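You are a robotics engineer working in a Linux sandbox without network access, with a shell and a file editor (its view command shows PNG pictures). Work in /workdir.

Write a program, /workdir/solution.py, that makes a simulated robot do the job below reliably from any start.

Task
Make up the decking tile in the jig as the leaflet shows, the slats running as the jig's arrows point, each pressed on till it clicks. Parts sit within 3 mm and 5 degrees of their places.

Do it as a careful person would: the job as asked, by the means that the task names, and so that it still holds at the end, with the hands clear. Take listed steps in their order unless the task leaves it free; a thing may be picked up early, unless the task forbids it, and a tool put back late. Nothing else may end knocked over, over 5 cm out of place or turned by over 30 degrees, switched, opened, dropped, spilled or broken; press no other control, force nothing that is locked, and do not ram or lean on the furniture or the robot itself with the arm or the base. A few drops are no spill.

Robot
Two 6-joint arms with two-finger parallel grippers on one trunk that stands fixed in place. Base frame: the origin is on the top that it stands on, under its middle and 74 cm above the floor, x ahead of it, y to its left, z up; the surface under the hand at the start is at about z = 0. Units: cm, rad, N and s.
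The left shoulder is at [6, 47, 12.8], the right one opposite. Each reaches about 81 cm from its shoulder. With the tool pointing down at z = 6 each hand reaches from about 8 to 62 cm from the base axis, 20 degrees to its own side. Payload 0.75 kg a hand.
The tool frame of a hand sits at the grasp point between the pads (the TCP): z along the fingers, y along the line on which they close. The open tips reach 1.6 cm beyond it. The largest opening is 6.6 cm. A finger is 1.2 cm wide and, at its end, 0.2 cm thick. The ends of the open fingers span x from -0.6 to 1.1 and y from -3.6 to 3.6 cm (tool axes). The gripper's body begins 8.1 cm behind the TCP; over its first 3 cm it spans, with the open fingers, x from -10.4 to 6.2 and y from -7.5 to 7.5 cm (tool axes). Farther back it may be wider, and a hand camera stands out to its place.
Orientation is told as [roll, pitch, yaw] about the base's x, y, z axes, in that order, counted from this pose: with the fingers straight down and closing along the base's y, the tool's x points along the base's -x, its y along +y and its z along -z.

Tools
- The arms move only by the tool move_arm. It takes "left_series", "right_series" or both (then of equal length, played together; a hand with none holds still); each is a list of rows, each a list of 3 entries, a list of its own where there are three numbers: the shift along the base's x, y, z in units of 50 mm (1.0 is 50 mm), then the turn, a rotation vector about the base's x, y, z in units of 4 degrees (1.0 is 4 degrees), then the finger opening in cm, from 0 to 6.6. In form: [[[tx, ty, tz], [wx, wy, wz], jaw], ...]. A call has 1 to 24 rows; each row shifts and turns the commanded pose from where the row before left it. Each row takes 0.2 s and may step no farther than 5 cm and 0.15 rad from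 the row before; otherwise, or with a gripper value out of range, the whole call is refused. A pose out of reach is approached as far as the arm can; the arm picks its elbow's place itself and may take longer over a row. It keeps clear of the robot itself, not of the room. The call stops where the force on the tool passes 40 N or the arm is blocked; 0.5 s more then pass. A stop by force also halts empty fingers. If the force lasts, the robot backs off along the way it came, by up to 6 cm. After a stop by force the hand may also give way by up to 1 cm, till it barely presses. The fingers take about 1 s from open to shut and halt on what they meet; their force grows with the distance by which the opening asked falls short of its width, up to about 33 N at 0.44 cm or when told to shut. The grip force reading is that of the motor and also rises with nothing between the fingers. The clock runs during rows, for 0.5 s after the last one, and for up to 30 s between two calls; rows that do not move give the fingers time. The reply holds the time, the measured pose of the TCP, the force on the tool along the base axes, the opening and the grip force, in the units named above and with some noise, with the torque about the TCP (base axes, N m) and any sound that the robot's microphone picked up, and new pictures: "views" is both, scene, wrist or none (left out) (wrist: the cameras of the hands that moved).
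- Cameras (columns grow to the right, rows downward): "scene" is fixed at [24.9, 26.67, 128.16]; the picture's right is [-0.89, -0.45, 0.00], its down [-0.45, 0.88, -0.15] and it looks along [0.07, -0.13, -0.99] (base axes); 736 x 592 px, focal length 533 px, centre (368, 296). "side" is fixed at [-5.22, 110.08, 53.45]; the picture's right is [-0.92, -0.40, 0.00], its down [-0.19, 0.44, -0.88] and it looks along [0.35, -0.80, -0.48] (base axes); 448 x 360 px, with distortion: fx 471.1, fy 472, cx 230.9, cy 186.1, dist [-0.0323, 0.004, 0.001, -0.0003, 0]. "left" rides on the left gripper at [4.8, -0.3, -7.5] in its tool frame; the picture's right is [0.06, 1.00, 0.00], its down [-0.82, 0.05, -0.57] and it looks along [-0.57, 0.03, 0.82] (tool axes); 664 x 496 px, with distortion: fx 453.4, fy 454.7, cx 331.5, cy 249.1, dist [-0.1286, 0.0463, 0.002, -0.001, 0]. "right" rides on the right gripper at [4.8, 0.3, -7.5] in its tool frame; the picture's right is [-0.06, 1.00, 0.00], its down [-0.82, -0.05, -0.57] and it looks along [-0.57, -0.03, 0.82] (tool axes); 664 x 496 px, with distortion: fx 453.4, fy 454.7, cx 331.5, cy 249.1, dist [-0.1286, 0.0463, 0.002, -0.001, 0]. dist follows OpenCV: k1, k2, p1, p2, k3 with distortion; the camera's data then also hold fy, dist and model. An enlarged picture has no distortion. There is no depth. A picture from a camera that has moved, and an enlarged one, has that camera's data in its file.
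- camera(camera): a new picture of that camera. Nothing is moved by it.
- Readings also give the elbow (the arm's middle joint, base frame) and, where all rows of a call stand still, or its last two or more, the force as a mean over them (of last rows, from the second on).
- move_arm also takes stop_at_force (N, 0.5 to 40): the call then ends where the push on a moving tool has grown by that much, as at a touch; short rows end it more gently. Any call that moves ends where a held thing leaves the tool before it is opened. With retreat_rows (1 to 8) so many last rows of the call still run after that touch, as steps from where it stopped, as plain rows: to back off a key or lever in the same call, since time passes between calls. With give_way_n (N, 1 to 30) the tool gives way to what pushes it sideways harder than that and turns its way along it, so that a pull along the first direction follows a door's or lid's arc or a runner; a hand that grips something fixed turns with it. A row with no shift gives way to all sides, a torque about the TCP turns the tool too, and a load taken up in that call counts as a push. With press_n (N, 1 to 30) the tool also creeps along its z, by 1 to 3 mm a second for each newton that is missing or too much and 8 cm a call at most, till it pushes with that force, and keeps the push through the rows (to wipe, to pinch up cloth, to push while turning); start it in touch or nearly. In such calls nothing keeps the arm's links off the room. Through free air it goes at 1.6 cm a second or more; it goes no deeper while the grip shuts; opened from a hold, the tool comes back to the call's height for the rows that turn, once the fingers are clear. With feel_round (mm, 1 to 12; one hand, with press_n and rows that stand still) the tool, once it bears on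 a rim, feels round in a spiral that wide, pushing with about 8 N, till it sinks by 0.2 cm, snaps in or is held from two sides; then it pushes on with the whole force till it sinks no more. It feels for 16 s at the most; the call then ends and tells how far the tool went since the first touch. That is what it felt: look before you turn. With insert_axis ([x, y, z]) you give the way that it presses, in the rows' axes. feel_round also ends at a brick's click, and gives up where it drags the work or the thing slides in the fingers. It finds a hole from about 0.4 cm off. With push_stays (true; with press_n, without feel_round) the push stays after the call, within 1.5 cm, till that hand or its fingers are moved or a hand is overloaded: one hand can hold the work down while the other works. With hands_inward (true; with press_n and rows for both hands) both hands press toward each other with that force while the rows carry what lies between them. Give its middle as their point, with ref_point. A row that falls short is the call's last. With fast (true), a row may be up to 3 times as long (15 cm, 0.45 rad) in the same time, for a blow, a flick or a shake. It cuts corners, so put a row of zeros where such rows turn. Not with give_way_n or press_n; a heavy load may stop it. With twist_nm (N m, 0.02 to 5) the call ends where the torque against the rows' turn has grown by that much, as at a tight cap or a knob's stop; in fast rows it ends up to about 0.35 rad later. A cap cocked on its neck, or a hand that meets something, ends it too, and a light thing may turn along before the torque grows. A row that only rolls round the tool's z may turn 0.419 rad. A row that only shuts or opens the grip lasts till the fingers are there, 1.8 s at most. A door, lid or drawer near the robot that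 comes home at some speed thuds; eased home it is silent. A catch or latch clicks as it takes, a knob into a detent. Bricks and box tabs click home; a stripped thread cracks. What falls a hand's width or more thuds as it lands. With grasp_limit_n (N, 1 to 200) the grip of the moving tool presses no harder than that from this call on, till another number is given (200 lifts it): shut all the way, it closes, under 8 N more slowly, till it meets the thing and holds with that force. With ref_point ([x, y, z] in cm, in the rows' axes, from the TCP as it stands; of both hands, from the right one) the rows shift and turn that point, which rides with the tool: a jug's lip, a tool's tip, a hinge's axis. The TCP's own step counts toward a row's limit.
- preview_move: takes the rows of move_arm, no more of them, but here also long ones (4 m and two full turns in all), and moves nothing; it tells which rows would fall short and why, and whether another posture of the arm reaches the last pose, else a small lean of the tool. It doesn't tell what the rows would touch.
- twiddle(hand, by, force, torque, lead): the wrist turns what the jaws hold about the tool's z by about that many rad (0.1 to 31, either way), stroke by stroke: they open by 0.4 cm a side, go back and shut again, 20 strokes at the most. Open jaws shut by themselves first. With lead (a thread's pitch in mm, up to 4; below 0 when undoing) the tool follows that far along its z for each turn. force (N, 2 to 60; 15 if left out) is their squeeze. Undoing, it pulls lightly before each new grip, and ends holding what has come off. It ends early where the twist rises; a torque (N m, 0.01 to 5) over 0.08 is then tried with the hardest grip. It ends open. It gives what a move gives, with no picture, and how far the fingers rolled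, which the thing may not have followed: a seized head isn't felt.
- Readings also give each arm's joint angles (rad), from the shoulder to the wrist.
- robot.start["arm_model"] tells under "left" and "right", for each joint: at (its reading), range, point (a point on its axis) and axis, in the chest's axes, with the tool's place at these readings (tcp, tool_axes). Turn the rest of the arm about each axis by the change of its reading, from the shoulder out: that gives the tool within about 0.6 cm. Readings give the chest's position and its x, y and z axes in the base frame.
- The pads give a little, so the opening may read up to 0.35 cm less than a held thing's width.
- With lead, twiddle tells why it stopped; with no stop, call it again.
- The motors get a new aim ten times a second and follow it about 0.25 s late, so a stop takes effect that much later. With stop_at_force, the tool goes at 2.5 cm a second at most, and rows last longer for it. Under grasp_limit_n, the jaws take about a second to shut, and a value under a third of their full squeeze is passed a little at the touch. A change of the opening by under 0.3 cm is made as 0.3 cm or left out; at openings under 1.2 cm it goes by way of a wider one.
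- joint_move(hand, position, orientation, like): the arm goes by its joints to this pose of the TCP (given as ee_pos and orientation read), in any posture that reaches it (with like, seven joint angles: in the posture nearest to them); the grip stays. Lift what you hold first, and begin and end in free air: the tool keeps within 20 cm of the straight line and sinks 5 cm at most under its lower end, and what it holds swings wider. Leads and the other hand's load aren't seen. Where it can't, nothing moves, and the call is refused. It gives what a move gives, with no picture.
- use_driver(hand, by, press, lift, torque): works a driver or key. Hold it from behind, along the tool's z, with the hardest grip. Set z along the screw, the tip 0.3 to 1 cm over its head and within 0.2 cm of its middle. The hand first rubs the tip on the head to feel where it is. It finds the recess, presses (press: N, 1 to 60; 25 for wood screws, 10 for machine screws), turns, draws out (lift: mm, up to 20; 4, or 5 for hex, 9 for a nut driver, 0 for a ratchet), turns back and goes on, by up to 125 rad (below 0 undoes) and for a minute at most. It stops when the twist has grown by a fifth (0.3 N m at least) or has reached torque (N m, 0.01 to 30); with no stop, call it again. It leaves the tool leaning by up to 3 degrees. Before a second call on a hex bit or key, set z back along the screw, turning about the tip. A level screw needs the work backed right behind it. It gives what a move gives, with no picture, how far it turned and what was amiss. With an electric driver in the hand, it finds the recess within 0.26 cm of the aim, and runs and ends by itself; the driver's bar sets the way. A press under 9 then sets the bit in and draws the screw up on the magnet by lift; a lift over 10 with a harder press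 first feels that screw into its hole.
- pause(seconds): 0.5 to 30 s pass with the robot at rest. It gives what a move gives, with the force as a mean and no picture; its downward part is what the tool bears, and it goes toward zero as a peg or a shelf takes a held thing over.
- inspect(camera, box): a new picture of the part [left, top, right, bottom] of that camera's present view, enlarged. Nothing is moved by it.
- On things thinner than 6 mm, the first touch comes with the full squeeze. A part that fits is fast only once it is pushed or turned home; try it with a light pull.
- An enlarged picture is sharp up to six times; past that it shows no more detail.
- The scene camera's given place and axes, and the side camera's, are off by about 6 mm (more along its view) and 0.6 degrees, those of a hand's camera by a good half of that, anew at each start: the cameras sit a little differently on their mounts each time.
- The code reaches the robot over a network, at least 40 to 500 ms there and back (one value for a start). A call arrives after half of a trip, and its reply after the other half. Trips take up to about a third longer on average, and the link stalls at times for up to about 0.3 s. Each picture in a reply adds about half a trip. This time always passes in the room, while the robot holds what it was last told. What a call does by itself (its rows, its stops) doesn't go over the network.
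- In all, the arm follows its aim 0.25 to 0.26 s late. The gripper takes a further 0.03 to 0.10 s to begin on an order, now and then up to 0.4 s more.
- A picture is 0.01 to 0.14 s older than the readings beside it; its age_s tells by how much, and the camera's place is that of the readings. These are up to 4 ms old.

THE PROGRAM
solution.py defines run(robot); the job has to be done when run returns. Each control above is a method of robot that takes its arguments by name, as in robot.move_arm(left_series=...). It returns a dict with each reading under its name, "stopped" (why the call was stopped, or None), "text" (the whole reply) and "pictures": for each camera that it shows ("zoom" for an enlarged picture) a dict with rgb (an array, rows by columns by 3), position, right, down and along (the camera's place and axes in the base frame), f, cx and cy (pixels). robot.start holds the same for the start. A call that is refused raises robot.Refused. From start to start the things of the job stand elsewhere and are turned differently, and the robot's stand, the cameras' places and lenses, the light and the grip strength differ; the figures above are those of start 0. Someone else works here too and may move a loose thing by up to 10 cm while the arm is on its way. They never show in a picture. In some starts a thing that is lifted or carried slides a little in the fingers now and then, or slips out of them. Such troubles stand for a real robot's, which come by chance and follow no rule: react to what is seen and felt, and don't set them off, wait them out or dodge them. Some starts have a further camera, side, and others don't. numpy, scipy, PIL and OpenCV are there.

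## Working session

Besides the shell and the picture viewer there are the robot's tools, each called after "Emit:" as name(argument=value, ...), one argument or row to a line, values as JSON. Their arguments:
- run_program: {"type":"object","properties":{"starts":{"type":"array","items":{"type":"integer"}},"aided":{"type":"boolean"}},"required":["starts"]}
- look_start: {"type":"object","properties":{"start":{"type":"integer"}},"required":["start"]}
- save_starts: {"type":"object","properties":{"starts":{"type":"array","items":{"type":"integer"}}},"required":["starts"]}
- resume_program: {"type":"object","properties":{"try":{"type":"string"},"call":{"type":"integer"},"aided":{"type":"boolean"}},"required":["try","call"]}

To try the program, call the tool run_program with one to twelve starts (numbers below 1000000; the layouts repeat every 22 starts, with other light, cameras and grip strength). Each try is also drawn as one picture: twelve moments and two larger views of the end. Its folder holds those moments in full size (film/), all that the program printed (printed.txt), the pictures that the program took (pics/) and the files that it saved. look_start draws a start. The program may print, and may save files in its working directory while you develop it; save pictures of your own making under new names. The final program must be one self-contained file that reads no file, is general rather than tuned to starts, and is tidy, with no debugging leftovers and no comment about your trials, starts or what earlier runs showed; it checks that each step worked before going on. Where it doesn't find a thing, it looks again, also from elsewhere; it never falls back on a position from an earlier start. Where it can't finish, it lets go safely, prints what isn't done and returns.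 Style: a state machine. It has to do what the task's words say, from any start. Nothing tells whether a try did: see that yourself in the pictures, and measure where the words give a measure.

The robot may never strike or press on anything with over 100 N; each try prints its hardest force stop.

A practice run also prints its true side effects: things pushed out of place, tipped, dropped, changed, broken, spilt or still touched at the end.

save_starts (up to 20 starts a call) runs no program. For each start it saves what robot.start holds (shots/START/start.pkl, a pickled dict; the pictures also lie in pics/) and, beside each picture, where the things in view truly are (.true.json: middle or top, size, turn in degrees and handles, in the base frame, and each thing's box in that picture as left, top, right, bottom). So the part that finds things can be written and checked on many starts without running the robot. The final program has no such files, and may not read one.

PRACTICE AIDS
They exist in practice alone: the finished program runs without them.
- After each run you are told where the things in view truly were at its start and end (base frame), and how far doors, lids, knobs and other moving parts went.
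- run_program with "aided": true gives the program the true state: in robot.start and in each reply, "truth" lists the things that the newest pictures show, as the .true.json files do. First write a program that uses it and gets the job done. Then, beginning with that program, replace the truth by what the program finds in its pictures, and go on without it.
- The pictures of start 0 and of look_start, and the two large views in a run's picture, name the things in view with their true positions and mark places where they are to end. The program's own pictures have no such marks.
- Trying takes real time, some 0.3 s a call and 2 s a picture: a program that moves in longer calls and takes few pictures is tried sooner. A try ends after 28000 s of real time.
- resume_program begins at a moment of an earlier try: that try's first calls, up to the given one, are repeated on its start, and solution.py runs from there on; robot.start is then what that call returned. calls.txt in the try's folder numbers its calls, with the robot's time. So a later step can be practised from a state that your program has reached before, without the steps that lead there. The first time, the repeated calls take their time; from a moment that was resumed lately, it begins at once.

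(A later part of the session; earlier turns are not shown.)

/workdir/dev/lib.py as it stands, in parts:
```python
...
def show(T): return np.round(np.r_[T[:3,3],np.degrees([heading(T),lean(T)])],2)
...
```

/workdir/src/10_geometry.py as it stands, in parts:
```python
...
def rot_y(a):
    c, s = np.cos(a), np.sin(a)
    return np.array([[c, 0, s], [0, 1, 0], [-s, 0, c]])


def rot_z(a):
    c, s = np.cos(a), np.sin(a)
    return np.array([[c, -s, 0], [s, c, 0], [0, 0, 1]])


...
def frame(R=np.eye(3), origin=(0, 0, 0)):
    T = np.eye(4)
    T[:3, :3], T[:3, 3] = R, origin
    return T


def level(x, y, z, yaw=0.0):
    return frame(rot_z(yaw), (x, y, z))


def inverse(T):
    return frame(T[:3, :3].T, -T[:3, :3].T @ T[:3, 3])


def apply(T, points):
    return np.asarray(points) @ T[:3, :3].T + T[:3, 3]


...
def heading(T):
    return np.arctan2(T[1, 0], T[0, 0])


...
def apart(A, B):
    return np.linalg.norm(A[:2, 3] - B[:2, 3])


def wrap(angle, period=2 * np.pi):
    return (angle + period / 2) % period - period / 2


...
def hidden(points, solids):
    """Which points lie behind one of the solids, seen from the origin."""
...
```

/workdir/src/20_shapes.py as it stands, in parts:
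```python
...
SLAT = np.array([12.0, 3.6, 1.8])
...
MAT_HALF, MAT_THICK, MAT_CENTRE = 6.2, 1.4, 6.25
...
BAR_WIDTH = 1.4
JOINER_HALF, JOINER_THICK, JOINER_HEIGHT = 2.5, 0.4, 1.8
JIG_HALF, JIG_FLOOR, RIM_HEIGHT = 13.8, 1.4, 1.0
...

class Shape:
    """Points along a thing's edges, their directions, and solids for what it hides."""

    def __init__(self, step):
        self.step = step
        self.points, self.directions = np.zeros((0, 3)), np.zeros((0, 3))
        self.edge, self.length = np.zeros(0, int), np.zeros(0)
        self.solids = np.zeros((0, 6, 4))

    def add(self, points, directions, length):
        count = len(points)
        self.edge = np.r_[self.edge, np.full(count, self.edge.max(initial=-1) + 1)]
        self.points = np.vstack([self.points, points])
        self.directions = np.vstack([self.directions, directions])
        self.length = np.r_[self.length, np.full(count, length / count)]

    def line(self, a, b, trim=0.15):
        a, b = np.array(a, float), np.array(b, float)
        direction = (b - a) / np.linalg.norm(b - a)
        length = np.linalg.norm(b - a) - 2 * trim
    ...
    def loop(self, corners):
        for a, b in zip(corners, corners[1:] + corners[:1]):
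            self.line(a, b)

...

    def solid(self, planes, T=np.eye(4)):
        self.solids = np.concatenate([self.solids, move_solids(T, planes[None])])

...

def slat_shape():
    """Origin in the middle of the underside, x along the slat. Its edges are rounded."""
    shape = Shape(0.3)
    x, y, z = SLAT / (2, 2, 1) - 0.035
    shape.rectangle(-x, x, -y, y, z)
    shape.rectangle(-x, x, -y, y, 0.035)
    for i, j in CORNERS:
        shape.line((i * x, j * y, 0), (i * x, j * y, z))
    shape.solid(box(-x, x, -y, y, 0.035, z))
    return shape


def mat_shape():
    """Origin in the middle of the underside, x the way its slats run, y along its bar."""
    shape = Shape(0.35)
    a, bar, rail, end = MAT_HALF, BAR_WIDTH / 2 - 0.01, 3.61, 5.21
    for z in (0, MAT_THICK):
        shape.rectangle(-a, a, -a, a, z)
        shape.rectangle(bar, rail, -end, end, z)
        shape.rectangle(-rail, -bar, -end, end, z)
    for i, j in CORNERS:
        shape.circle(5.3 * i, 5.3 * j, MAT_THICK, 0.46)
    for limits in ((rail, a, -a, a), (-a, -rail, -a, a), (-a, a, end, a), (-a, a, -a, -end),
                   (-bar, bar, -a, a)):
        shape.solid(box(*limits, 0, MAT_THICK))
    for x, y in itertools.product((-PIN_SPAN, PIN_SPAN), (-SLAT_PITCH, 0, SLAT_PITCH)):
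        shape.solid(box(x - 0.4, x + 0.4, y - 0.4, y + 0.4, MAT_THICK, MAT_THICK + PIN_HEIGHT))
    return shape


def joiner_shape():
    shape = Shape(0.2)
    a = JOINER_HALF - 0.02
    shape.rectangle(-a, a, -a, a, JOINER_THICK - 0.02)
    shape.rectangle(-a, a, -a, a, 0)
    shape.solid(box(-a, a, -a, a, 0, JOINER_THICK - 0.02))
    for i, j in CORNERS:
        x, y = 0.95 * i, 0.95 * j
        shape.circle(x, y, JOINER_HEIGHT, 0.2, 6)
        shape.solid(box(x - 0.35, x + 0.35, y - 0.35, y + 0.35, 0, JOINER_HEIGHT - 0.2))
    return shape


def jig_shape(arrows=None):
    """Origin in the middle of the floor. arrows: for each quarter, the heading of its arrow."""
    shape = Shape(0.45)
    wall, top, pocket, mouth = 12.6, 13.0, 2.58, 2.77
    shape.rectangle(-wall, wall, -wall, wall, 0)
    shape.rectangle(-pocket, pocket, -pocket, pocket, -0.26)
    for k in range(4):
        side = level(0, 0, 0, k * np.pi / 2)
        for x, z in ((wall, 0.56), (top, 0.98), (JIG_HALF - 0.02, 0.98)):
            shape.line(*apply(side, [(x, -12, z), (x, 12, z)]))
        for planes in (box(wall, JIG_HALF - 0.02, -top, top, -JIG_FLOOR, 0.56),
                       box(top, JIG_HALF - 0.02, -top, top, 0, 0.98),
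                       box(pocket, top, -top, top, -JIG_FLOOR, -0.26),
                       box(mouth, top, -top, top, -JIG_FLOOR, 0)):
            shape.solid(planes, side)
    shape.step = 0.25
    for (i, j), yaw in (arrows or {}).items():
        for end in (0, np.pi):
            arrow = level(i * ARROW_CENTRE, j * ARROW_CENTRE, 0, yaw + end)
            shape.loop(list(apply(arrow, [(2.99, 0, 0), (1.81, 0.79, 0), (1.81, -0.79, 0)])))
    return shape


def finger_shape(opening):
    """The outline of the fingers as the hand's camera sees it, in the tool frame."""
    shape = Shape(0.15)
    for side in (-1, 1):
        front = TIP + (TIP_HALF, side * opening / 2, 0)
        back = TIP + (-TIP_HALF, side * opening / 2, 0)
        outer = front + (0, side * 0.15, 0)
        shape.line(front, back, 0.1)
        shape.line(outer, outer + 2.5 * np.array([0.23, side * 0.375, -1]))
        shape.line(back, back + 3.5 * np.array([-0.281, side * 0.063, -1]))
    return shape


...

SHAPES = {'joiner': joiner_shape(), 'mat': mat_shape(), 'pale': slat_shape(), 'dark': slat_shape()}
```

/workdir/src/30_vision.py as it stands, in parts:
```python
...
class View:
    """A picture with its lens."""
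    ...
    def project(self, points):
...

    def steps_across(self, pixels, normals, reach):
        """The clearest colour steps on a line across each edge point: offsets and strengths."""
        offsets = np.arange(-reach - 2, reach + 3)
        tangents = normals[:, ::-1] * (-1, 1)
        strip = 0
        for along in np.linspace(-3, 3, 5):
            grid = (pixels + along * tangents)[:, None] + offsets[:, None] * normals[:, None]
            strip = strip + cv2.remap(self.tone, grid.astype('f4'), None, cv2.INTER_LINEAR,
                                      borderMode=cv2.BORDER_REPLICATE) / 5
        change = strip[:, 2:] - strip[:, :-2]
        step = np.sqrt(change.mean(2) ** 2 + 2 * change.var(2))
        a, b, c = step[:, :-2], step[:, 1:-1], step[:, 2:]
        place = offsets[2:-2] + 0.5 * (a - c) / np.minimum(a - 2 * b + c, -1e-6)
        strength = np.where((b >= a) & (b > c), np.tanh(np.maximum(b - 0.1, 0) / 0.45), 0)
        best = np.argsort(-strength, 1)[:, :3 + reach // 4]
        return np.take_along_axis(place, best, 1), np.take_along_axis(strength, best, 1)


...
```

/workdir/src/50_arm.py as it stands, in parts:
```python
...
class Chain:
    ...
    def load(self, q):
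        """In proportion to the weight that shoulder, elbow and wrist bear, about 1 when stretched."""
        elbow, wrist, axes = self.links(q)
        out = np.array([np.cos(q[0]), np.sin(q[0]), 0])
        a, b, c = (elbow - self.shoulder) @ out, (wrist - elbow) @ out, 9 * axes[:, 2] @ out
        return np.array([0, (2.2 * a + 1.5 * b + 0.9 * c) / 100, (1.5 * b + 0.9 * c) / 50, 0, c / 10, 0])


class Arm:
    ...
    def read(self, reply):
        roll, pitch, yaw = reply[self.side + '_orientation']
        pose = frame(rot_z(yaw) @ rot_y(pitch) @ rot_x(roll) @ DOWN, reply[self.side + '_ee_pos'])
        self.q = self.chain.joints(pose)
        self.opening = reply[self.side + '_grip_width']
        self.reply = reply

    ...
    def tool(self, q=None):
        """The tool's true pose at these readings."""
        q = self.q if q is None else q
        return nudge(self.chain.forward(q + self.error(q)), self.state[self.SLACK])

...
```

```bash
cd /workdir
python - <<'E'
s=open('src/20_shapes.py').read()
s=s.replace('''class Shape:
    """Points along a thing's edges, their directions, and solids for what it hides."""

    def __init__(self, step):
        self.step = step
''','''class Shape:
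    """A thing's model: points along its edges, solids for the room that it takes, and probes.

    A probe is a point just inside the outline and two just outside it, at the top and the foot.
    tint weighs log red, green and blue so that the inside exceeds the outside by 1 or more.
    symmetry is how often the thing looks the same in a full turn.
    """

    def __init__(self, step, tint=(0, 0, 0), symmetry=1):
        self.step, self.tint, self.symmetry = step, np.array(tint, 'f4'), symmetry
        self.probes = np.zeros((0, 3, 3))
''')
s=s.replace('''    def solid(self''','''    def probe(self, x0, x1, y0, y1, top, counts, inset, foot=0.0):
        """Probes round a rectangle; with a negative inset it is a hole."""
        corners = np.array([(x0, y0), (x1, y0), (x1, y1), (x0, y1)], float)
        for a, b, count in zip(corners, np.roll(corners, -1, 0), counts * 2):
            out = inset * np.array([b[1] - a[1], a[0] - b[0]]) / np.linalg.norm(b - a)
            for t in (np.arange(count) + 1) / (count + 1):
                p = a + t * (b - a)
                self.probes = np.r_[self.probes, [[(*p - out, top), (*p + out, top), (*p + out, foot)]]]

    def solid(self''')
s=s.replace('''def slat_shape():
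    """Origin in the middle of the underside, x along the slat. Its edges are rounded."""
    shape = Shape(0.3)
    x, y, z = SLAT / (2, 2, 1) - 0.035
''','''def slat_shape(tint):
    """Origin in the middle of the underside, x along the slat. Its edges are rounded."""
    shape = Shape(0.3, tint, 2)
    x, y, z = SLAT / (2, 2, 1) - 0.035
    shape.probe(-x, x, -y, y, z, (6, 4), 0.6)
''')
s=s.replace('''    shape = Shape(0.35)
    a, bar, rail, end = MAT_HALF, BAR_WIDTH / 2 - 0.01, 3.61, 5.21
''','''    shape = Shape(0.35, (-6, -1, 3), 2)
    a, bar, rail, end = MAT_HALF, BAR_WIDTH / 2 - 0.01, 3.61, 5.21
    shape.probe(-a, a, -a, a, MAT_THICK, (4, 4), 0.5)
    shape.probe(bar, rail, -end, end, MAT_THICK, (1, 4), -0.55)
    shape.probe(-rail, -bar, -end, end, MAT_THICK, (1, 4), -0.55)
''')
s=s.replace('''    shape = Shape(0.2)
    a = JOINER_HALF - 0.02
''','''    shape = Shape(0.2, (1.5, 0, -1.5), 4)
    a = JOINER_HALF - 0.02
    shape.probe(-a, a, -a, a, JOINER_THICK, (4, 4), 0.5)
''')
s=s.replace('''    shape = Shape(0.45)
    wall, top, pocket, mouth = 12.6, 13.0, 2.58, 2.77
''','''    shape = Shape(0.45, (6, 2, -8), 4)
    wall, top, pocket, mouth = 12.6, 13.0, 2.58, 2.77
    shape.probe(-wall, wall, -wall, wall, 0, (8, 8), 0.7, RIM_HEIGHT)
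''')
s=s.replace('''def finger_shape(''','''def leaflet_shape():
    """Origin in the middle of its foot; it leans back along x, with a prop behind."""
    shape = Shape(1.0, (2, 2, 2))
    width, height = 21.0, 29.7
    sheet = frame(rot_y(-np.radians(60)))
    shape.loop(list(apply(sheet, [(0, -width, 0), (height, -width, 0), (height, width, 0), (0, width, 0)])))
    shape.probe(0, height, -width, width, 0, (7, 5), 0.7)
    shape.probes = apply(sheet, shape.probes)
    back = box(0, height / 2 + 1, -width, width, 0, height)
    back[1] = *sheet[:3, 2], -0.01
    shape.solid(back)
    return shape


def finger_shape(''')
s=s.replace("""SHAPES = {'joiner': joiner_shape(), 'mat': mat_shape(), 'pale': slat_shape(), 'dark': slat_shape()}""",
"""SHAPES = {'jig': jig_shape(), 'leaflet': leaflet_shape(), 'joiner': joiner_shape(), 'mat': mat_shape(),
          'pale': slat_shape((1, 8, -5.5)), 'dark': slat_shape((6, -5, -1.5))}""")
open('src/20_shapes.py','w').write(s)
s=open('src/30_vision.py').read()
s=s.replace('''    def steps_across(''','''    def ground(self, values, camera, xs, ys, z):
        """An image of this view, resampled on a level grid at height z; NaN where it isn't seen."""
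        grid = np.stack(np.broadcast_arrays(xs[:, None], ys, z), -1)
        points = apply(inverse(camera), grid).astype('f4')
        pixels = self.project(points).astype('f4')
        pixels[points[..., 2] < 2] = -9
        if len(self.masks):
            pixels[hidden(points.reshape(-1, 3), self.masks).reshape(points.shape[:2])] = -9
        return cv2.remap(values, pixels, None, cv2.INTER_LINEAR, borderValue=np.nan)

    def outlines(self, camera, shape, area, z, cell=0.4, yaws=None):
        """Level poses within area (x0, x1, y0, y1) at which the shape stands out, as (score, pose)."""
        if yaws is None:
            yaws = np.arange(0, 2 * np.pi / shape.symmetry - 0.01, np.pi / 36)
        pad = int(np.linalg.norm(shape.probes[..., :2], axis=-1).max() / cell) + 2
        xs, ys = (np.arange(a / cell - pad, b / cell + pad) * cell for a, b in (area[:2], area[2:]))
        tint = cv2.GaussianBlur(np.log(self.rgb + 6) @ shape.tint, (0, 0), 0.7)
        heights = np.round(shape.probes[..., 2], 2)
        layers = {height: self.ground(tint, camera, xs, ys, z + height) for height in np.unique(heights)}
        rows, columns = len(xs) - 2 * pad, len(ys) - 2 * pad
        scores = np.zeros((len(yaws), rows, columns), 'f4')
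        for score, yaw in zip(scores, yaws):
            cells = np.rint((shape.probes @ rot_z(yaw).T)[..., :2] / cell).astype(int) + pad
            for probe, levels in zip(cells, heights):
                inside, above, below = (layers[height][i:i + rows, j:j + columns]
                                        for (i, j), height in zip(probe, levels))
                contrast = np.clip(inside - np.fmin(above, below), -1, 1)
                score += cv2.patchNaNs(contrast, 0.2) / len(cells)
        scores = (scores * 2 + np.roll(scores, 1, 0) + np.roll(scores, -1, 0)) / 4
        best = cv2.GaussianBlur(scores.max(0), (0, 0), 0.6)
        peaks = np.argwhere((best == cv2.dilate(best, np.ones((7, 7)))) & (best > 0.3))
        found = [(scores[:, i, j].max(), level(xs[i + pad], ys[j + pad], z, yaws[scores[:, i, j].argmax()]))
                 for i, j in peaks]
        return sorted(found, key=lambda item: -item[0])

    def steps_across(''')
open('src/30_vision.py','w').write(s)
E
cat > tmp/det.py <<'E'
import sys,json; sys.path.insert(0,'dev')
from lib import *
def truth(s):
    d=json.load(open(f'shots/{s}/pics/000_scene.true.json')); d=d['things']
    K={'corner joiner':'joiner','tile mat':'mat','dark slat':'dark','pale slat':'pale'}
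    return [(K[t['name']],level(*t['centre'][:2],0,np.radians(t['yaw']))) for t in d]
if __name__=='__main__':
  for s in map(int,sys.argv[1:]):
    st=pickle.load(open(f'shots/{s}/start.pkl','rb')); v=View(st['pictures']['scene']); C=v.given_pose; tr=truth(s); t=time.time()
    A=(-8,88,-78,78)
    j=v.outlines(C,SHAPES['jig'],A,1.4,.6); l=v.outlines(C,SHAPES['leaflet'],(30,85,-45,45),0,.7,np.radians(np.arange(-30,31,2.5)))
    print(s,'jig',[(round(float(a),2),show(b)[[0,1,3]].tolist()) for a,b in j[:2]],'leaf',[(round(float(a),2),show(b)[[0,1,3]].tolist()) for a,b in l[:2]])
    for k in ('joiner','mat','pale','dark'):
        f=v.outlines(C,SHAPES[k],A,0); good=[];bad=[]
        for a,T in f[:30]:
            m=[P for kk,P in tr if kk==k and apart(P,T)<2.5 and abs(wrap(heading(P)-heading(T),2*np.pi/SHAPES[k].symmetry))<.2]
            if m: good.append(round(float(a),2))
            elif not any(apart(P,T)<5 for kk,P in tr if kk==k): bad.append((round(float(a),2),np.round(T[:2,3]).tolist()))
        print('   ',k,sum(kk==k for kk,_ in tr),good,'bad',bad[:3])
    print('    %.1fs'%(time.time()-t))
E
python tmp/det.py 0 1 5 9 10 13 18
```

```text
0 jig [(0.84, [37.0, 10.8, 0.0]), (0.53, [37.0, 15.6, 0.0])] leaf [(0.85, [60.8, 15.2, -5.0]), (0.48, [55.2, -21.9, 0.0])]
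    joiner 1 [1.0] bad [(0.74, [67.0, 18.0]), (0.72, [66.0, 15.0]), (0.67, [63.0, 0.0])]
    mat 4 [0.95, 0.88, 0.78, 0.66] bad [(0.66, [7.0, -47.0]), (0.66, [10.0, -43.0]), (0.62, [4.0, -42.0])]
    pale 4 [1.0, 1.0, 1.0, 1.0] bad [(0.91, [10.0, -5.0]), (0.84, [26.0, -21.0]), (0.82, [26.0, -12.0])]
    dark 7 [1.0, 1.0, 1.0, 0.97, 0.96, 0.95, 0.84] bad [(1.0, [51.0, -29.0]), (0.79, [6.0, -51.0]), (0.75, [65.0, 17.0])]
    0.7s
1 jig [(0.79, [37.0, 10.2, 0.0]), (0.58, [41.8, 10.2, 0.0])] leaf [(0.64, [57.3, 1.9, 15.0]), (0.52, [36.3, 0.5, -2.5])]
    joiner 1 [1.0] bad [(0.67, [64.0, -12.0]), (0.67, [64.0, -9.0]), (0.63, [29.0, -9.0])]
    mat 4 [0.82, 0.81] bad [(0.68, [5.0, 47.0]), (0.65, [27.0, -18.0]), (0.62, [25.0, -22.0])]
    pale 4 [1.0, 1.0, 1.0, 0.86] bad [(0.97, [13.0, -3.0]), (0.94, [0.0, -54.0]), (0.9, [41.0, -34.0])]
    dark 7 [1.0, 1.0, 1.0, 1.0, 0.99, 0.96, 0.75] bad [(1.0, [49.0, -28.0]), (0.72, [-7.0, -44.0]), (0.72, [8.0, -52.0])]
    0.8s
5 jig [(0.88, [38.2, 10.8, 0.0]), (0.57, [46.6, 10.8, 0.0])] leaf [(0.84, [61.5, 15.9, 2.5]), (0.46, [61.5, 22.2, 2.5])]
    joiner 1 [1.0] bad [(0.8, [66.0, 6.0]), (0.78, [66.0, 4.0]), (0.74, [67.0, 22.0])]
    mat 4 [0.97, 0.96, 0.68] bad [(0.63, [5.0, 46.0]), (0.63, [34.0, 30.0]), (0.62, [-7.0, 47.0])]
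    pale 4 [1.0, 1.0, 1.0] bad [(0.97, [19.0, 5.0]), (0.95, [76.0, -14.0]), (0.93, [58.0, -12.0])]
    dark 7 [1.0, 1.0, 1.0, 0.99, 0.97, 0.79, 0.65] bad [(1.0, [76.0, -14.0]), (0.9, [65.0, 21.0]), (0.78, [65.0, 25.0])]
    0.7s
9 jig [(0.87, [37.6, 9.6, 0.0]), (0.52, [43.0, 9.6, 0.0])] leaf [(0.77, [60.8, 8.2, 2.5]), (0.56, [36.3, -1.6, 12.5])]
    joiner 1 [] bad [(0.79, [65.0, -4.0]), (0.74, [64.0, -2.0]), (0.61, [65.0, 14.0])]
    mat 4 [0.87, 0.8, 0.77] bad [(0.66, [28.0, 24.0]), (0.63, [79.0, 20.0]), (0.62, [78.0, 4.0])]
    pale 4 [1.0, 1.0, 1.0, 1.0] bad [(0.99, [14.0, -3.0]), (0.98, [55.0, -16.0]), (0.97, [43.0, -30.0])]
    dark 7 [1.0, 1.0, 1.0, 1.0, 1.0, 1.0, 0.99] bad [(1.0, [52.0, -33.0]), (0.83, [64.0, 12.0]), (0.72, [4.0, -48.0])]
    0.7s
10 jig [(0.83, [38.2, 9.0, 0.0]), (0.56, [38.2, 13.8, 0.0])] leaf [(0.66, [61.5, 3.3, -2.5]), (0.5, [39.8, -6.5, 27.5])]
    joiner 1 [1.0] bad [(0.76, [66.0, 7.0]), (0.73, [65.0, -9.0]), (0.73, [65.0, -12.0])]
    mat 4 [0.85, 0.72] bad [(0.6, [31.0, 21.0]), (0.59, [26.0, -18.0]), (0.57, [31.0, -16.0])]
    pale 4 [1.0, 0.97, 0.92, 0.89, 0.82] bad [(0.98, [15.0, 9.0]), (0.93, [56.0, -15.0]), (0.87, [24.0, 47.0])]
    dark 7 [1.0, 1.0, 1.0, 0.99, 0.89, 0.88] bad [(0.99, [51.0, -34.0]), (0.72, [-6.0, -45.0]), (0.71, [69.0, 9.0])]
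    0.7s
13 jig [(0.7, [36.4, 7.8, 0.0]), (0.52, [36.4, 4.8, 0.0])] leaf [(0.87, [59.4, 4.0, 5.0]), (0.47, [45.4, 15.9, 0.0])]
    joiner 1 [] bad [(0.73, [64.0, 20.0]), (0.72, [55.0, -19.0]), (0.72, [64.0, 6.0])]
    mat 4 [0.96] bad [(0.66, [46.0, 14.0]), (0.64, [55.0, 44.0]), (0.64, [64.0, -8.0])]
    pale 4 [1.0, 1.0] bad [(1.0, [13.0, -14.0]), (0.99, [42.0, -30.0]), (0.93, [54.0, -15.0])]
    dark 7 [1.0, 1.0, 1.0, 1.0, 1.0, 0.98, 0.94, 0.73] bad [(1.0, [48.0, -28.0]), (0.88, [64.0, 8.0]), (0.82, [66.0, 7.0])]
    0.7s
18 jig [(0.7, [37.0, -6.0, 0.0]), (0.55, [37.0, -9.0, 0.0])] leaf [(0.84, [59.4, -6.5, 0.0]), (0.53, [51.7, 35.5, 2.5])]
    joiner 1 [1.0] bad [(0.8, [68.0, -3.0]), (0.77, [64.0, -6.0]), (0.75, [64.0, -22.0])]
    mat 4 [0.99, 0.77, 0.66, 0.63] bad [(0.63, [51.0, -54.0]), (0.59, [63.0, -20.0]), (0.59, [48.0, -48.0])]
    pale 4 [1.0, 1.0, 0.99, 0.99] bad [(0.98, [2.0, -28.0]), (0.96, [70.0, -43.0]), (0.92, [15.0, -4.0])]
    dark 7 [1.0, 1.0, 1.0, 1.0, 0.99, 0.98, 0.98] bad [(0.83, [66.0, -23.0]), (0.83, [64.0, -4.0]), (0.82, [66.0, -6.0])]
    0.6s
```

```bash
cd /workdir; ls -la . src dev tmp | head -100; wc -l src/* dev/*.py
```

```text
.:
total 44
drwxr-xr-x  9 agent agent 4096 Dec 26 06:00 .
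drwxr-xr-x 22 root  root  4096 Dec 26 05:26 ..
drwxr-xr-x  3 agent agent 4096 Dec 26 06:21 dev
drwxr-xr-x  2 agent agent 4096 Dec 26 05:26 pics
drwxr-xr-x 12 agent agent 4096 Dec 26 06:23 runs
drwxr-xr-x 42 agent agent 4096 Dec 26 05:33 shots
-rw-r--r--  1 agent agent   66 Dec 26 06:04 solution.py
drwxr-xr-x  2 agent agent 4096 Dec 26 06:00 src
drwxr-xr-x  3 agent agent 4096 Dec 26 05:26 start0
drwxr-xr-x  2 agent agent 4096 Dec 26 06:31 tmp

dev:
total 40
drwxr-xr-x 3 agent agent 4096 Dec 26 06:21 .
drwxr-xr-x 9 agent agent 4096 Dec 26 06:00 ..
drwxr-xr-x 2 agent agent 4096 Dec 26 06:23 __pycache__
-rw-r--r-- 1 agent agent 6356 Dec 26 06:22 ex1.py
-rw-r--r-- 1 agent agent 1351 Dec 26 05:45 expl.py
-rw-r--r-- 1 agent agent 1586 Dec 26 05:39 kin.py
-rw-r--r-- 1 agent agent 1899 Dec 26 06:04 lib.py
-rw-r--r-- 1 agent agent  752 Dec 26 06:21 ov.py
-rw-r--r-- 1 agent agent 3811 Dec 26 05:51 vis.py

src:
total 52
drwxr-xr-x 2 agent agent  4096 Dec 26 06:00 .
drwxr-xr-x 9 agent agent  4096 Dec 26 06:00 ..
-rw-r--r-- 1 agent agent  3316 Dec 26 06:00 10_geometry.py
-rw-r--r-- 1 agent agent  8933 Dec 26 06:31 20_shapes.py
-rw-r--r-- 1 agent agent 13140 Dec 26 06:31 30_vision.py
-rw-r--r-- 1 agent agent  9915 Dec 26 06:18 50_arm.py

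tmp:
total 17712
drwxr-xr-x 2 agent agent    4096 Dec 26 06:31 .
drwxr-xr-x 9 agent agent    4096 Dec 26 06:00 ..
-rw-r--r-- 1 agent agent  737428 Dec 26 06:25 a.png
-rw-r--r-- 1 agent agent     466 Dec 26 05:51 an1.py
-rw-r--r-- 1 agent agent    2500 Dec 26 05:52 an2.py
-rw-r--r-- 1 agent agent    5574 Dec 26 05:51 cal.py
-rw-r--r-- 1 agent agent    2462 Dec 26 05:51 cal2.py
-rw-r--r-- 1 agent agent    2350 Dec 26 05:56 col.py
-rw-r--r-- 1 agent agent    1356 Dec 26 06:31 det.py
-rw-r--r-- 1 agent agent    1761 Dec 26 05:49 fing.py
-rw-r--r-- 1 agent agent     792 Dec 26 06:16 lag.py
-rw-r--r-- 1 agent agent    1315 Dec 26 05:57 leaf.py
-rw-r--r-- 1 agent agent 2765459 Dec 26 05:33 m0.png
-rw-r--r-- 1 agent agent 2701949 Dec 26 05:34 m12.png
-rw-r--r-- 1 agent agent 2569226 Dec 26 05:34 m16.png
-rw-r--r-- 1 agent agent 2974359 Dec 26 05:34 m4.png
-rw-r--r-- 1 agent agent 2794572 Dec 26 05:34 m8.png
-rw-r--r-- 1 agent agent     762 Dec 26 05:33 mont.py
-rw-r--r-- 1 agent agent     636 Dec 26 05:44 show.py
-rw-r--r-- 1 agent agent     570 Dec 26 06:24 side.py
-rw-r--r-- 1 agent agent    1561 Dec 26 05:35 stats.py
-rw-r--r-- 1 agent agent    1095 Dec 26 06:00 t1.py
-rw-r--r-- 1 agent agent 3284779 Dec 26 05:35 top.png
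-rw-r--r-- 1 agent agent  220006 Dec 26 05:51 true0.pkl
  123 src/10_geometry.py
  198 src/20_shapes.py
  275 src/30_vision.py
  200 src/50_arm.py
   92 dev/ex1.py
   29 dev/expl.py
   32 dev/kin.py
   37 dev/lib.py
   11 dev/ov.py
   76 dev/vis.py
 1073 total
```

```bash
cd /workdir; cat src/10_geometry.py src/20_shapes.py; ls src
```

```text
import itertools

import cv2
import numpy as np

# ---------------------------------------------------------------- geometry (cm, rad)

DOWN = np.diag([-1.0, 1.0, -1.0])  # tool axes with the fingers straight down


def rot_x(a):
    c, s = np.cos(a), np.sin(a)
    return np.array([[1, 0, 0], [0, c, -s], [0, s, c]])


def rot_y(a):
    c, s = np.cos(a), np.sin(a)
    return np.array([[c, 0, s], [0, 1, 0], [-s, 0, c]])


def rot_z(a):
    c, s = np.cos(a), np.sin(a)
    return np.array([[c, -s, 0], [s, c, 0], [0, 0, 1]])


def rotation(vector):
    return cv2.Rodrigues(np.array(vector, float))[0]


def rotation_vector(R):
    axis = np.array([R[2, 1] - R[1, 2], R[0, 2] - R[2, 0], R[1, 0] - R[0, 1]]) / 2
    sine, cosine = np.linalg.norm(axis), (np.trace(R) - 1) / 2
    if cosine < -0.9:
        return cv2.Rodrigues(np.ascontiguousarray(R))[0].ravel()
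    return axis * np.arctan2(sine, cosine) / max(sine, 1e-12)


def frame(R=np.eye(3), origin=(0, 0, 0)):
    T = np.eye(4)
    T[:3, :3], T[:3, 3] = R, origin
    return T


def level(x, y, z, yaw=0.0):
    return frame(rot_z(yaw), (x, y, z))


def inverse(T):
    return frame(T[:3, :3].T, -T[:3, :3].T @ T[:3, 3])


def apply(T, points):
    return np.asarray(points) @ T[:3, :3].T + T[:3, 3]


def nudge(T, step):
    """T shifted by step[:3] and turned by step[3:], in its own axes."""
    return T @ frame(rotation(step[3:]), step[:3])


def difference(A, B):
    """The step that nudges A onto B."""
    D = inverse(A) @ B
    return np.r_[D[:3, 3], rotation_vector(D[:3, :3])]


def shifted(T, by):
    return frame(T[:3, :3], T[:3, 3] + by)


def raised(T, height):
    return shifted(T, (0, 0, height))


def heading(T):
    return np.arctan2(T[1, 0], T[0, 0])


def lean(T):
    return np.arccos(np.clip(T[2, 2], -1, 1))


def apart(A, B):
    return np.linalg.norm(A[:2, 3] - B[:2, 3])


def wrap(angle, period=2 * np.pi):
    return (angle + period / 2) % period - period / 2


def spread(shift, height, tilt, turn):
    """Covariance of a pose that is uncertain by these amounts."""
    return np.diag(np.square([shift, shift, height, tilt, tilt, turn]))


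def box(x0, x1, y0, y1, z0, z1):
    """A convex solid as six rows (n, d), inside where n . p <= d."""
    return np.array([[1, 0, 0, x1], [-1, 0, 0, -x0], [0, 1, 0, y1],
                     [0, -1, 0, -y0], [0, 0, 1, z1], [0, 0, -1, -z0]], float)


def move_solids(T, solids):
    normals = solids[..., :3] @ T[:3, :3].T
    return np.concatenate([normals, (solids[..., 3] + normals @ T[:3, 3])[..., None]], -1)


def hidden(points, solids):
    """Which points lie behind one of the solids, seen from the origin."""
    if not len(solids) or not len(points):
        return np.zeros(len(points), bool)
    rate = (points @ solids[..., :3].reshape(-1, 3).T).astype('f4').reshape(len(points), -1, 6)
    rate[np.abs(rate) < 1e-9] = 1e-9
    crossing = (solids[..., 3] - 0.004).astype('f4') / rate
    enter = np.where(rate < 0, crossing, 0).max(2)
    leave = np.where(rate > 0, crossing, 1).min(2)
    return (enter < leave).any(1)


def clearance(points, solids):
    """For each point, about how far it is outside the nearest solid."""
    outside = points @ solids[..., :3].reshape(-1, 3).T - solids[..., 3].ravel()
    return outside.reshape(len(points), -1, 6).max(2).min(1)


# ---------------------------------------------------------------- the parts and the hand

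SLAT = np.array([12.0, 3.6, 1.8])
SLAT_PITCH = 4.1
MAT_HALF, MAT_THICK, MAT_CENTRE = 6.2, 1.4, 6.25
PIN_SPAN, PIN_HEIGHT = 4.25, 0.8
BAR_WIDTH = 1.4
JOINER_HALF, JOINER_THICK, JOINER_HEIGHT = 2.5, 0.4, 1.8
JIG_HALF, JIG_FLOOR, RIM_HEIGHT = 13.8, 1.4, 1.0
ARROW_CENTRE = 7.23
TIP = np.array([0.34, 0.0, 1.6])  # between the fingertips, in the tool frame
TIP_HALF = 0.5
FULL_OPEN = 6.6
CORNERS = list(itertools.product((-1, 1), repeat=2))


class Shape:
    """A thing's model: points along its edges, solids for the room that it takes, and probes.

    A probe is a point just inside the outline and two just outside it, at the top and the foot.
    tint weighs log red, green and blue so that the inside exceeds the outside by 1 or more.
    symmetry is how often the thing looks the same in a full turn.
    """

    def __init__(self, step, tint=(0, 0, 0), symmetry=1):
        self.step, self.tint, self.symmetry = step, np.array(tint, 'f4'), symmetry
        self.probes = np.zeros((0, 3, 3))
        self.points, self.directions = np.zeros((0, 3)), np.zeros((0, 3))
        self.edge, self.length = np.zeros(0, int), np.zeros(0)
        self.solids = np.zeros((0, 6, 4))

    def add(self, points, directions, length):
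        count = len(points)
        self.edge = np.r_[self.edge, np.full(count, self.edge.max(initial=-1) + 1)]
        self.points = np.vstack([self.points, points])
        self.directions = np.vstack([self.directions, directions])
        self.length = np.r_[self.length, np.full(count, length / count)]

    def line(self, a, b, trim=0.15):
        a, b = np.array(a, float), np.array(b, float)
        direction = (b - a) / np.linalg.norm(b - a)
        length = np.linalg.norm(b - a) - 2 * trim
        count = max(1, round(length / self.step))
        along = trim + (np.arange(count) + 0.5) / count * length
        self.add(a + along[:, None] * direction, np.tile(direction, (count, 1)), length)

    def loop(self, corners):
        for a, b in zip(corners, corners[1:] + corners[:1]):
            self.line(a, b)

    def rectangle(self, x0, x1, y0, y1, z):
        self.loop([(x0, y0, z), (x1, y0, z), (x1, y1, z), (x0, y1, z)])

    def circle(self, x, y, z, radius, count=10):
        a = (np.arange(count) + 0.5) * 2 * np.pi / count
        ring = np.c_[np.cos(a), np.sin(a), np.zeros(count)]
        self.add(radius * ring + (x, y, z), ring @ rot_z(np.pi / 2).T, 2 * np.pi * radius)

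    def probe(self, x0, x1, y0, y1, top, counts, inset, foot=0.0):
        """Probes round a rectangle; with a negative inset it is a hole."""
        corners = np.array([(x0, y0), (x1, y0), (x1, y1), (x0, y1)], float)
        for a, b, count in zip(corners, np.roll(corners, -1, 0), counts * 2):
            out = inset * np.array([b[1] - a[1], a[0] - b[0]]) / np.linalg.norm(b - a)
            for t in (np.arange(count) + 1) / (count + 1):
                p = a + t * (b - a)
                self.probes = np.r_[self.probes, [[(*p - out, top), (*p + out, top), (*p + out, foot)]]]

    def solid(self, planes, T=np.eye(4)):
        self.solids = np.concatenate([self.solids, move_solids(T, planes[None])])

    def joined(self, other, T):
        """A copy with another shape fixed to it at T."""
        both = Shape(self.step)
        both.points = np.vstack([self.points, apply(T, other.points)])
        both.directions = np.vstack([self.directions, other.directions @ T[:3, :3].T])
        both.edge = np.r_[self.edge, other.edge + self.edge.max(initial=-1) + 1]
        both.length = np.r_[self.length, other.length]
        both.solids = np.concatenate([self.solids, move_solids(T, other.solids)])
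        return both


def slat_shape(tint):
    """Origin in the middle of the underside, x along the slat. Its edges are rounded."""
    shape = Shape(0.3, tint, 2)
    x, y, z = SLAT / (2, 2, 1) - 0.035
    shape.probe(-x, x, -y, y, z, (6, 4), 0.6)
    shape.rectangle(-x, x, -y, y, z)
    shape.rectangle(-x, x, -y, y, 0.035)
    for i, j in CORNERS:
        shape.line((i * x, j * y, 0), (i * x, j * y, z))
    shape.solid(box(-x, x, -y, y, 0.035, z))
    return shape


def mat_shape():
    """Origin in the middle of the underside, x the way its slats run, y along its bar."""
    shape = Shape(0.35, (-6, -1, 3), 2)
    a, bar, rail, end = MAT_HALF, BAR_WIDTH / 2 - 0.01, 3.61, 5.21
    shape.probe(-a, a, -a, a, MAT_THICK, (4, 4), 0.5)
    shape.probe(bar, rail, -end, end, MAT_THICK, (1, 4), -0.55)
    shape.probe(-rail, -bar, -end, end, MAT_THICK, (1, 4), -0.55)
    for z in (0, MAT_THICK):
        shape.rectangle(-a, a, -a, a, z)
        shape.rectangle(bar, rail, -end, end, z)
        shape.rectangle(-rail, -bar, -end, end, z)
    for i, j in CORNERS:
        shape.circle(5.3 * i, 5.3 * j, MAT_THICK, 0.46)
    for limits in ((rail, a, -a, a), (-a, -rail, -a, a), (-a, a, end, a), (-a, a, -a, -end),
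                   (-bar, bar, -a, a)):
        shape.solid(box(*limits, 0, MAT_THICK))
    for x, y in itertools.product((-PIN_SPAN, PIN_SPAN), (-SLAT_PITCH, 0, SLAT_PITCH)):
        shape.solid(box(x - 0.4, x + 0.4, y - 0.4, y + 0.4, MAT_THICK, MAT_THICK + PIN_HEIGHT))
    return shape


def joiner_shape():
    shape = Shape(0.2, (1.5, 0, -1.5), 4)
    a = JOINER_HALF - 0.02
    shape.probe(-a, a, -a, a, JOINER_THICK, (4, 4), 0.5)
    shape.rectangle(-a, a, -a, a, JOINER_THICK - 0.02)
    shape.rectangle(-a, a, -a, a, 0)
    shape.solid(box(-a, a, -a, a, 0, JOINER_THICK - 0.02))
    for i, j in CORNERS:
        x, y = 0.95 * i, 0.95 * j
        shape.circle(x, y, JOINER_HEIGHT, 0.2, 6)
        shape.solid(box(x - 0.35, x + 0.35, y - 0.35, y + 0.35, 0, JOINER_HEIGHT - 0.2))
    return shape


def jig_shape(arrows=None):
    """Origin in the middle of the floor. arrows: for each quarter, the heading of its arrow."""
    shape = Shape(0.45, (6, 2, -8), 4)
    wall, top, pocket, mouth = 12.6, 13.0, 2.58, 2.77
    shape.probe(-wall, wall, -wall, wall, 0, (8, 8), 0.7, RIM_HEIGHT)
    shape.rectangle(-wall, wall, -wall, wall, 0)
    shape.rectangle(-pocket, pocket, -pocket, pocket, -0.26)
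    for k in range(4):
        side = level(0, 0, 0, k * np.pi / 2)
        for x, z in ((wall, 0.56), (top, 0.98), (JIG_HALF - 0.02, 0.98)):
            shape.line(*apply(side, [(x, -12, z), (x, 12, z)]))
        for planes in (box(wall, JIG_HALF - 0.02, -top, top, -JIG_FLOOR, 0.56),
                       box(top, JIG_HALF - 0.02, -top, top, 0, 0.98),
                       box(pocket, top, -top, top, -JIG_FLOOR, -0.26),
                       box(mouth, top, -top, top, -JIG_FLOOR, 0)):
            shape.solid(planes, side)
    shape.step = 0.25
    for (i, j), yaw in (arrows or {}).items():
        for end in (0, np.pi):
            arrow = level(i * ARROW_CENTRE, j * ARROW_CENTRE, 0, yaw + end)
            shape.loop(list(apply(arrow, [(2.99, 0, 0), (1.81, 0.79, 0), (1.81, -0.79, 0)])))
    return shape


def leaflet_shape():
    """Origin in the middle of its foot; it leans back along x, with a prop behind."""
    shape = Shape(1.0, (2, 2, 2))
    width, height = 21.0, 29.7
    sheet = frame(rot_y(-np.radians(60)))
    shape.loop(list(apply(sheet, [(0, -width, 0), (height, -width, 0), (height, width, 0), (0, width, 0)])))
    shape.probe(0, height, -width, width, 0, (7, 5), 0.7)
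    shape.probes = apply(sheet, shape.probes)
    back = box(0, height / 2 + 1, -width, width, 0, height)
    back[1] = *sheet[:3, 2], -0.01
    shape.solid(back)
    return shape


def finger_shape(opening):
    """The outline of the fingers as the hand's camera sees it, in the tool frame."""
    shape = Shape(0.15)
    for side in (-1, 1):
        front = TIP + (TIP_HALF, side * opening / 2, 0)
        back = TIP + (-TIP_HALF, side * opening / 2, 0)
        outer = front + (0, side * 0.15, 0)
        shape.line(front, back, 0.1)
        shape.line(outer, outer + 2.5 * np.array([0.23, side * 0.375, -1]))
        shape.line(back, back + 3.5 * np.array([-0.281, side * 0.063, -1]))
    return shape


def finger_solids(opening, margin=0.12):
    """Solids round the fingers and their knuckles, in the tool frame."""
    solids = []
    for side in (-1, 1):
        inner = opening / 2
        solids.append([[0, 0, 1, TIP[2] + margin], [0, 0, -1, 7],
                       [1, 0, 0.23, TIP[0] + TIP_HALF + 0.23 * TIP[2] + margin],
                       [-1, 0, 0.29, TIP_HALF - TIP[0] + 0.29 * TIP[2] + margin],
                       [0, -side, -0.06, margin - inner - 0.06 * TIP[2]],
                       [0, side, 0.38, inner + 0.17 + 0.38 * TIP[2] + margin]])
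        solids.append(box(-2, 2.3, *sorted((side * (inner + 0.4), side * 9)), -7, -3.2))
    return np.array(solids, float)


SHAPES = {'jig': jig_shape(), 'leaflet': leaflet_shape(), 'joiner': joiner_shape(), 'mat': mat_shape(),
          'pale': slat_shape((1, 8, -5.5)), 'dark': slat_shape((6, -5, -1.5))}

10_geometry.py
20_shapes.py
30_vision.py
50_arm.py
```

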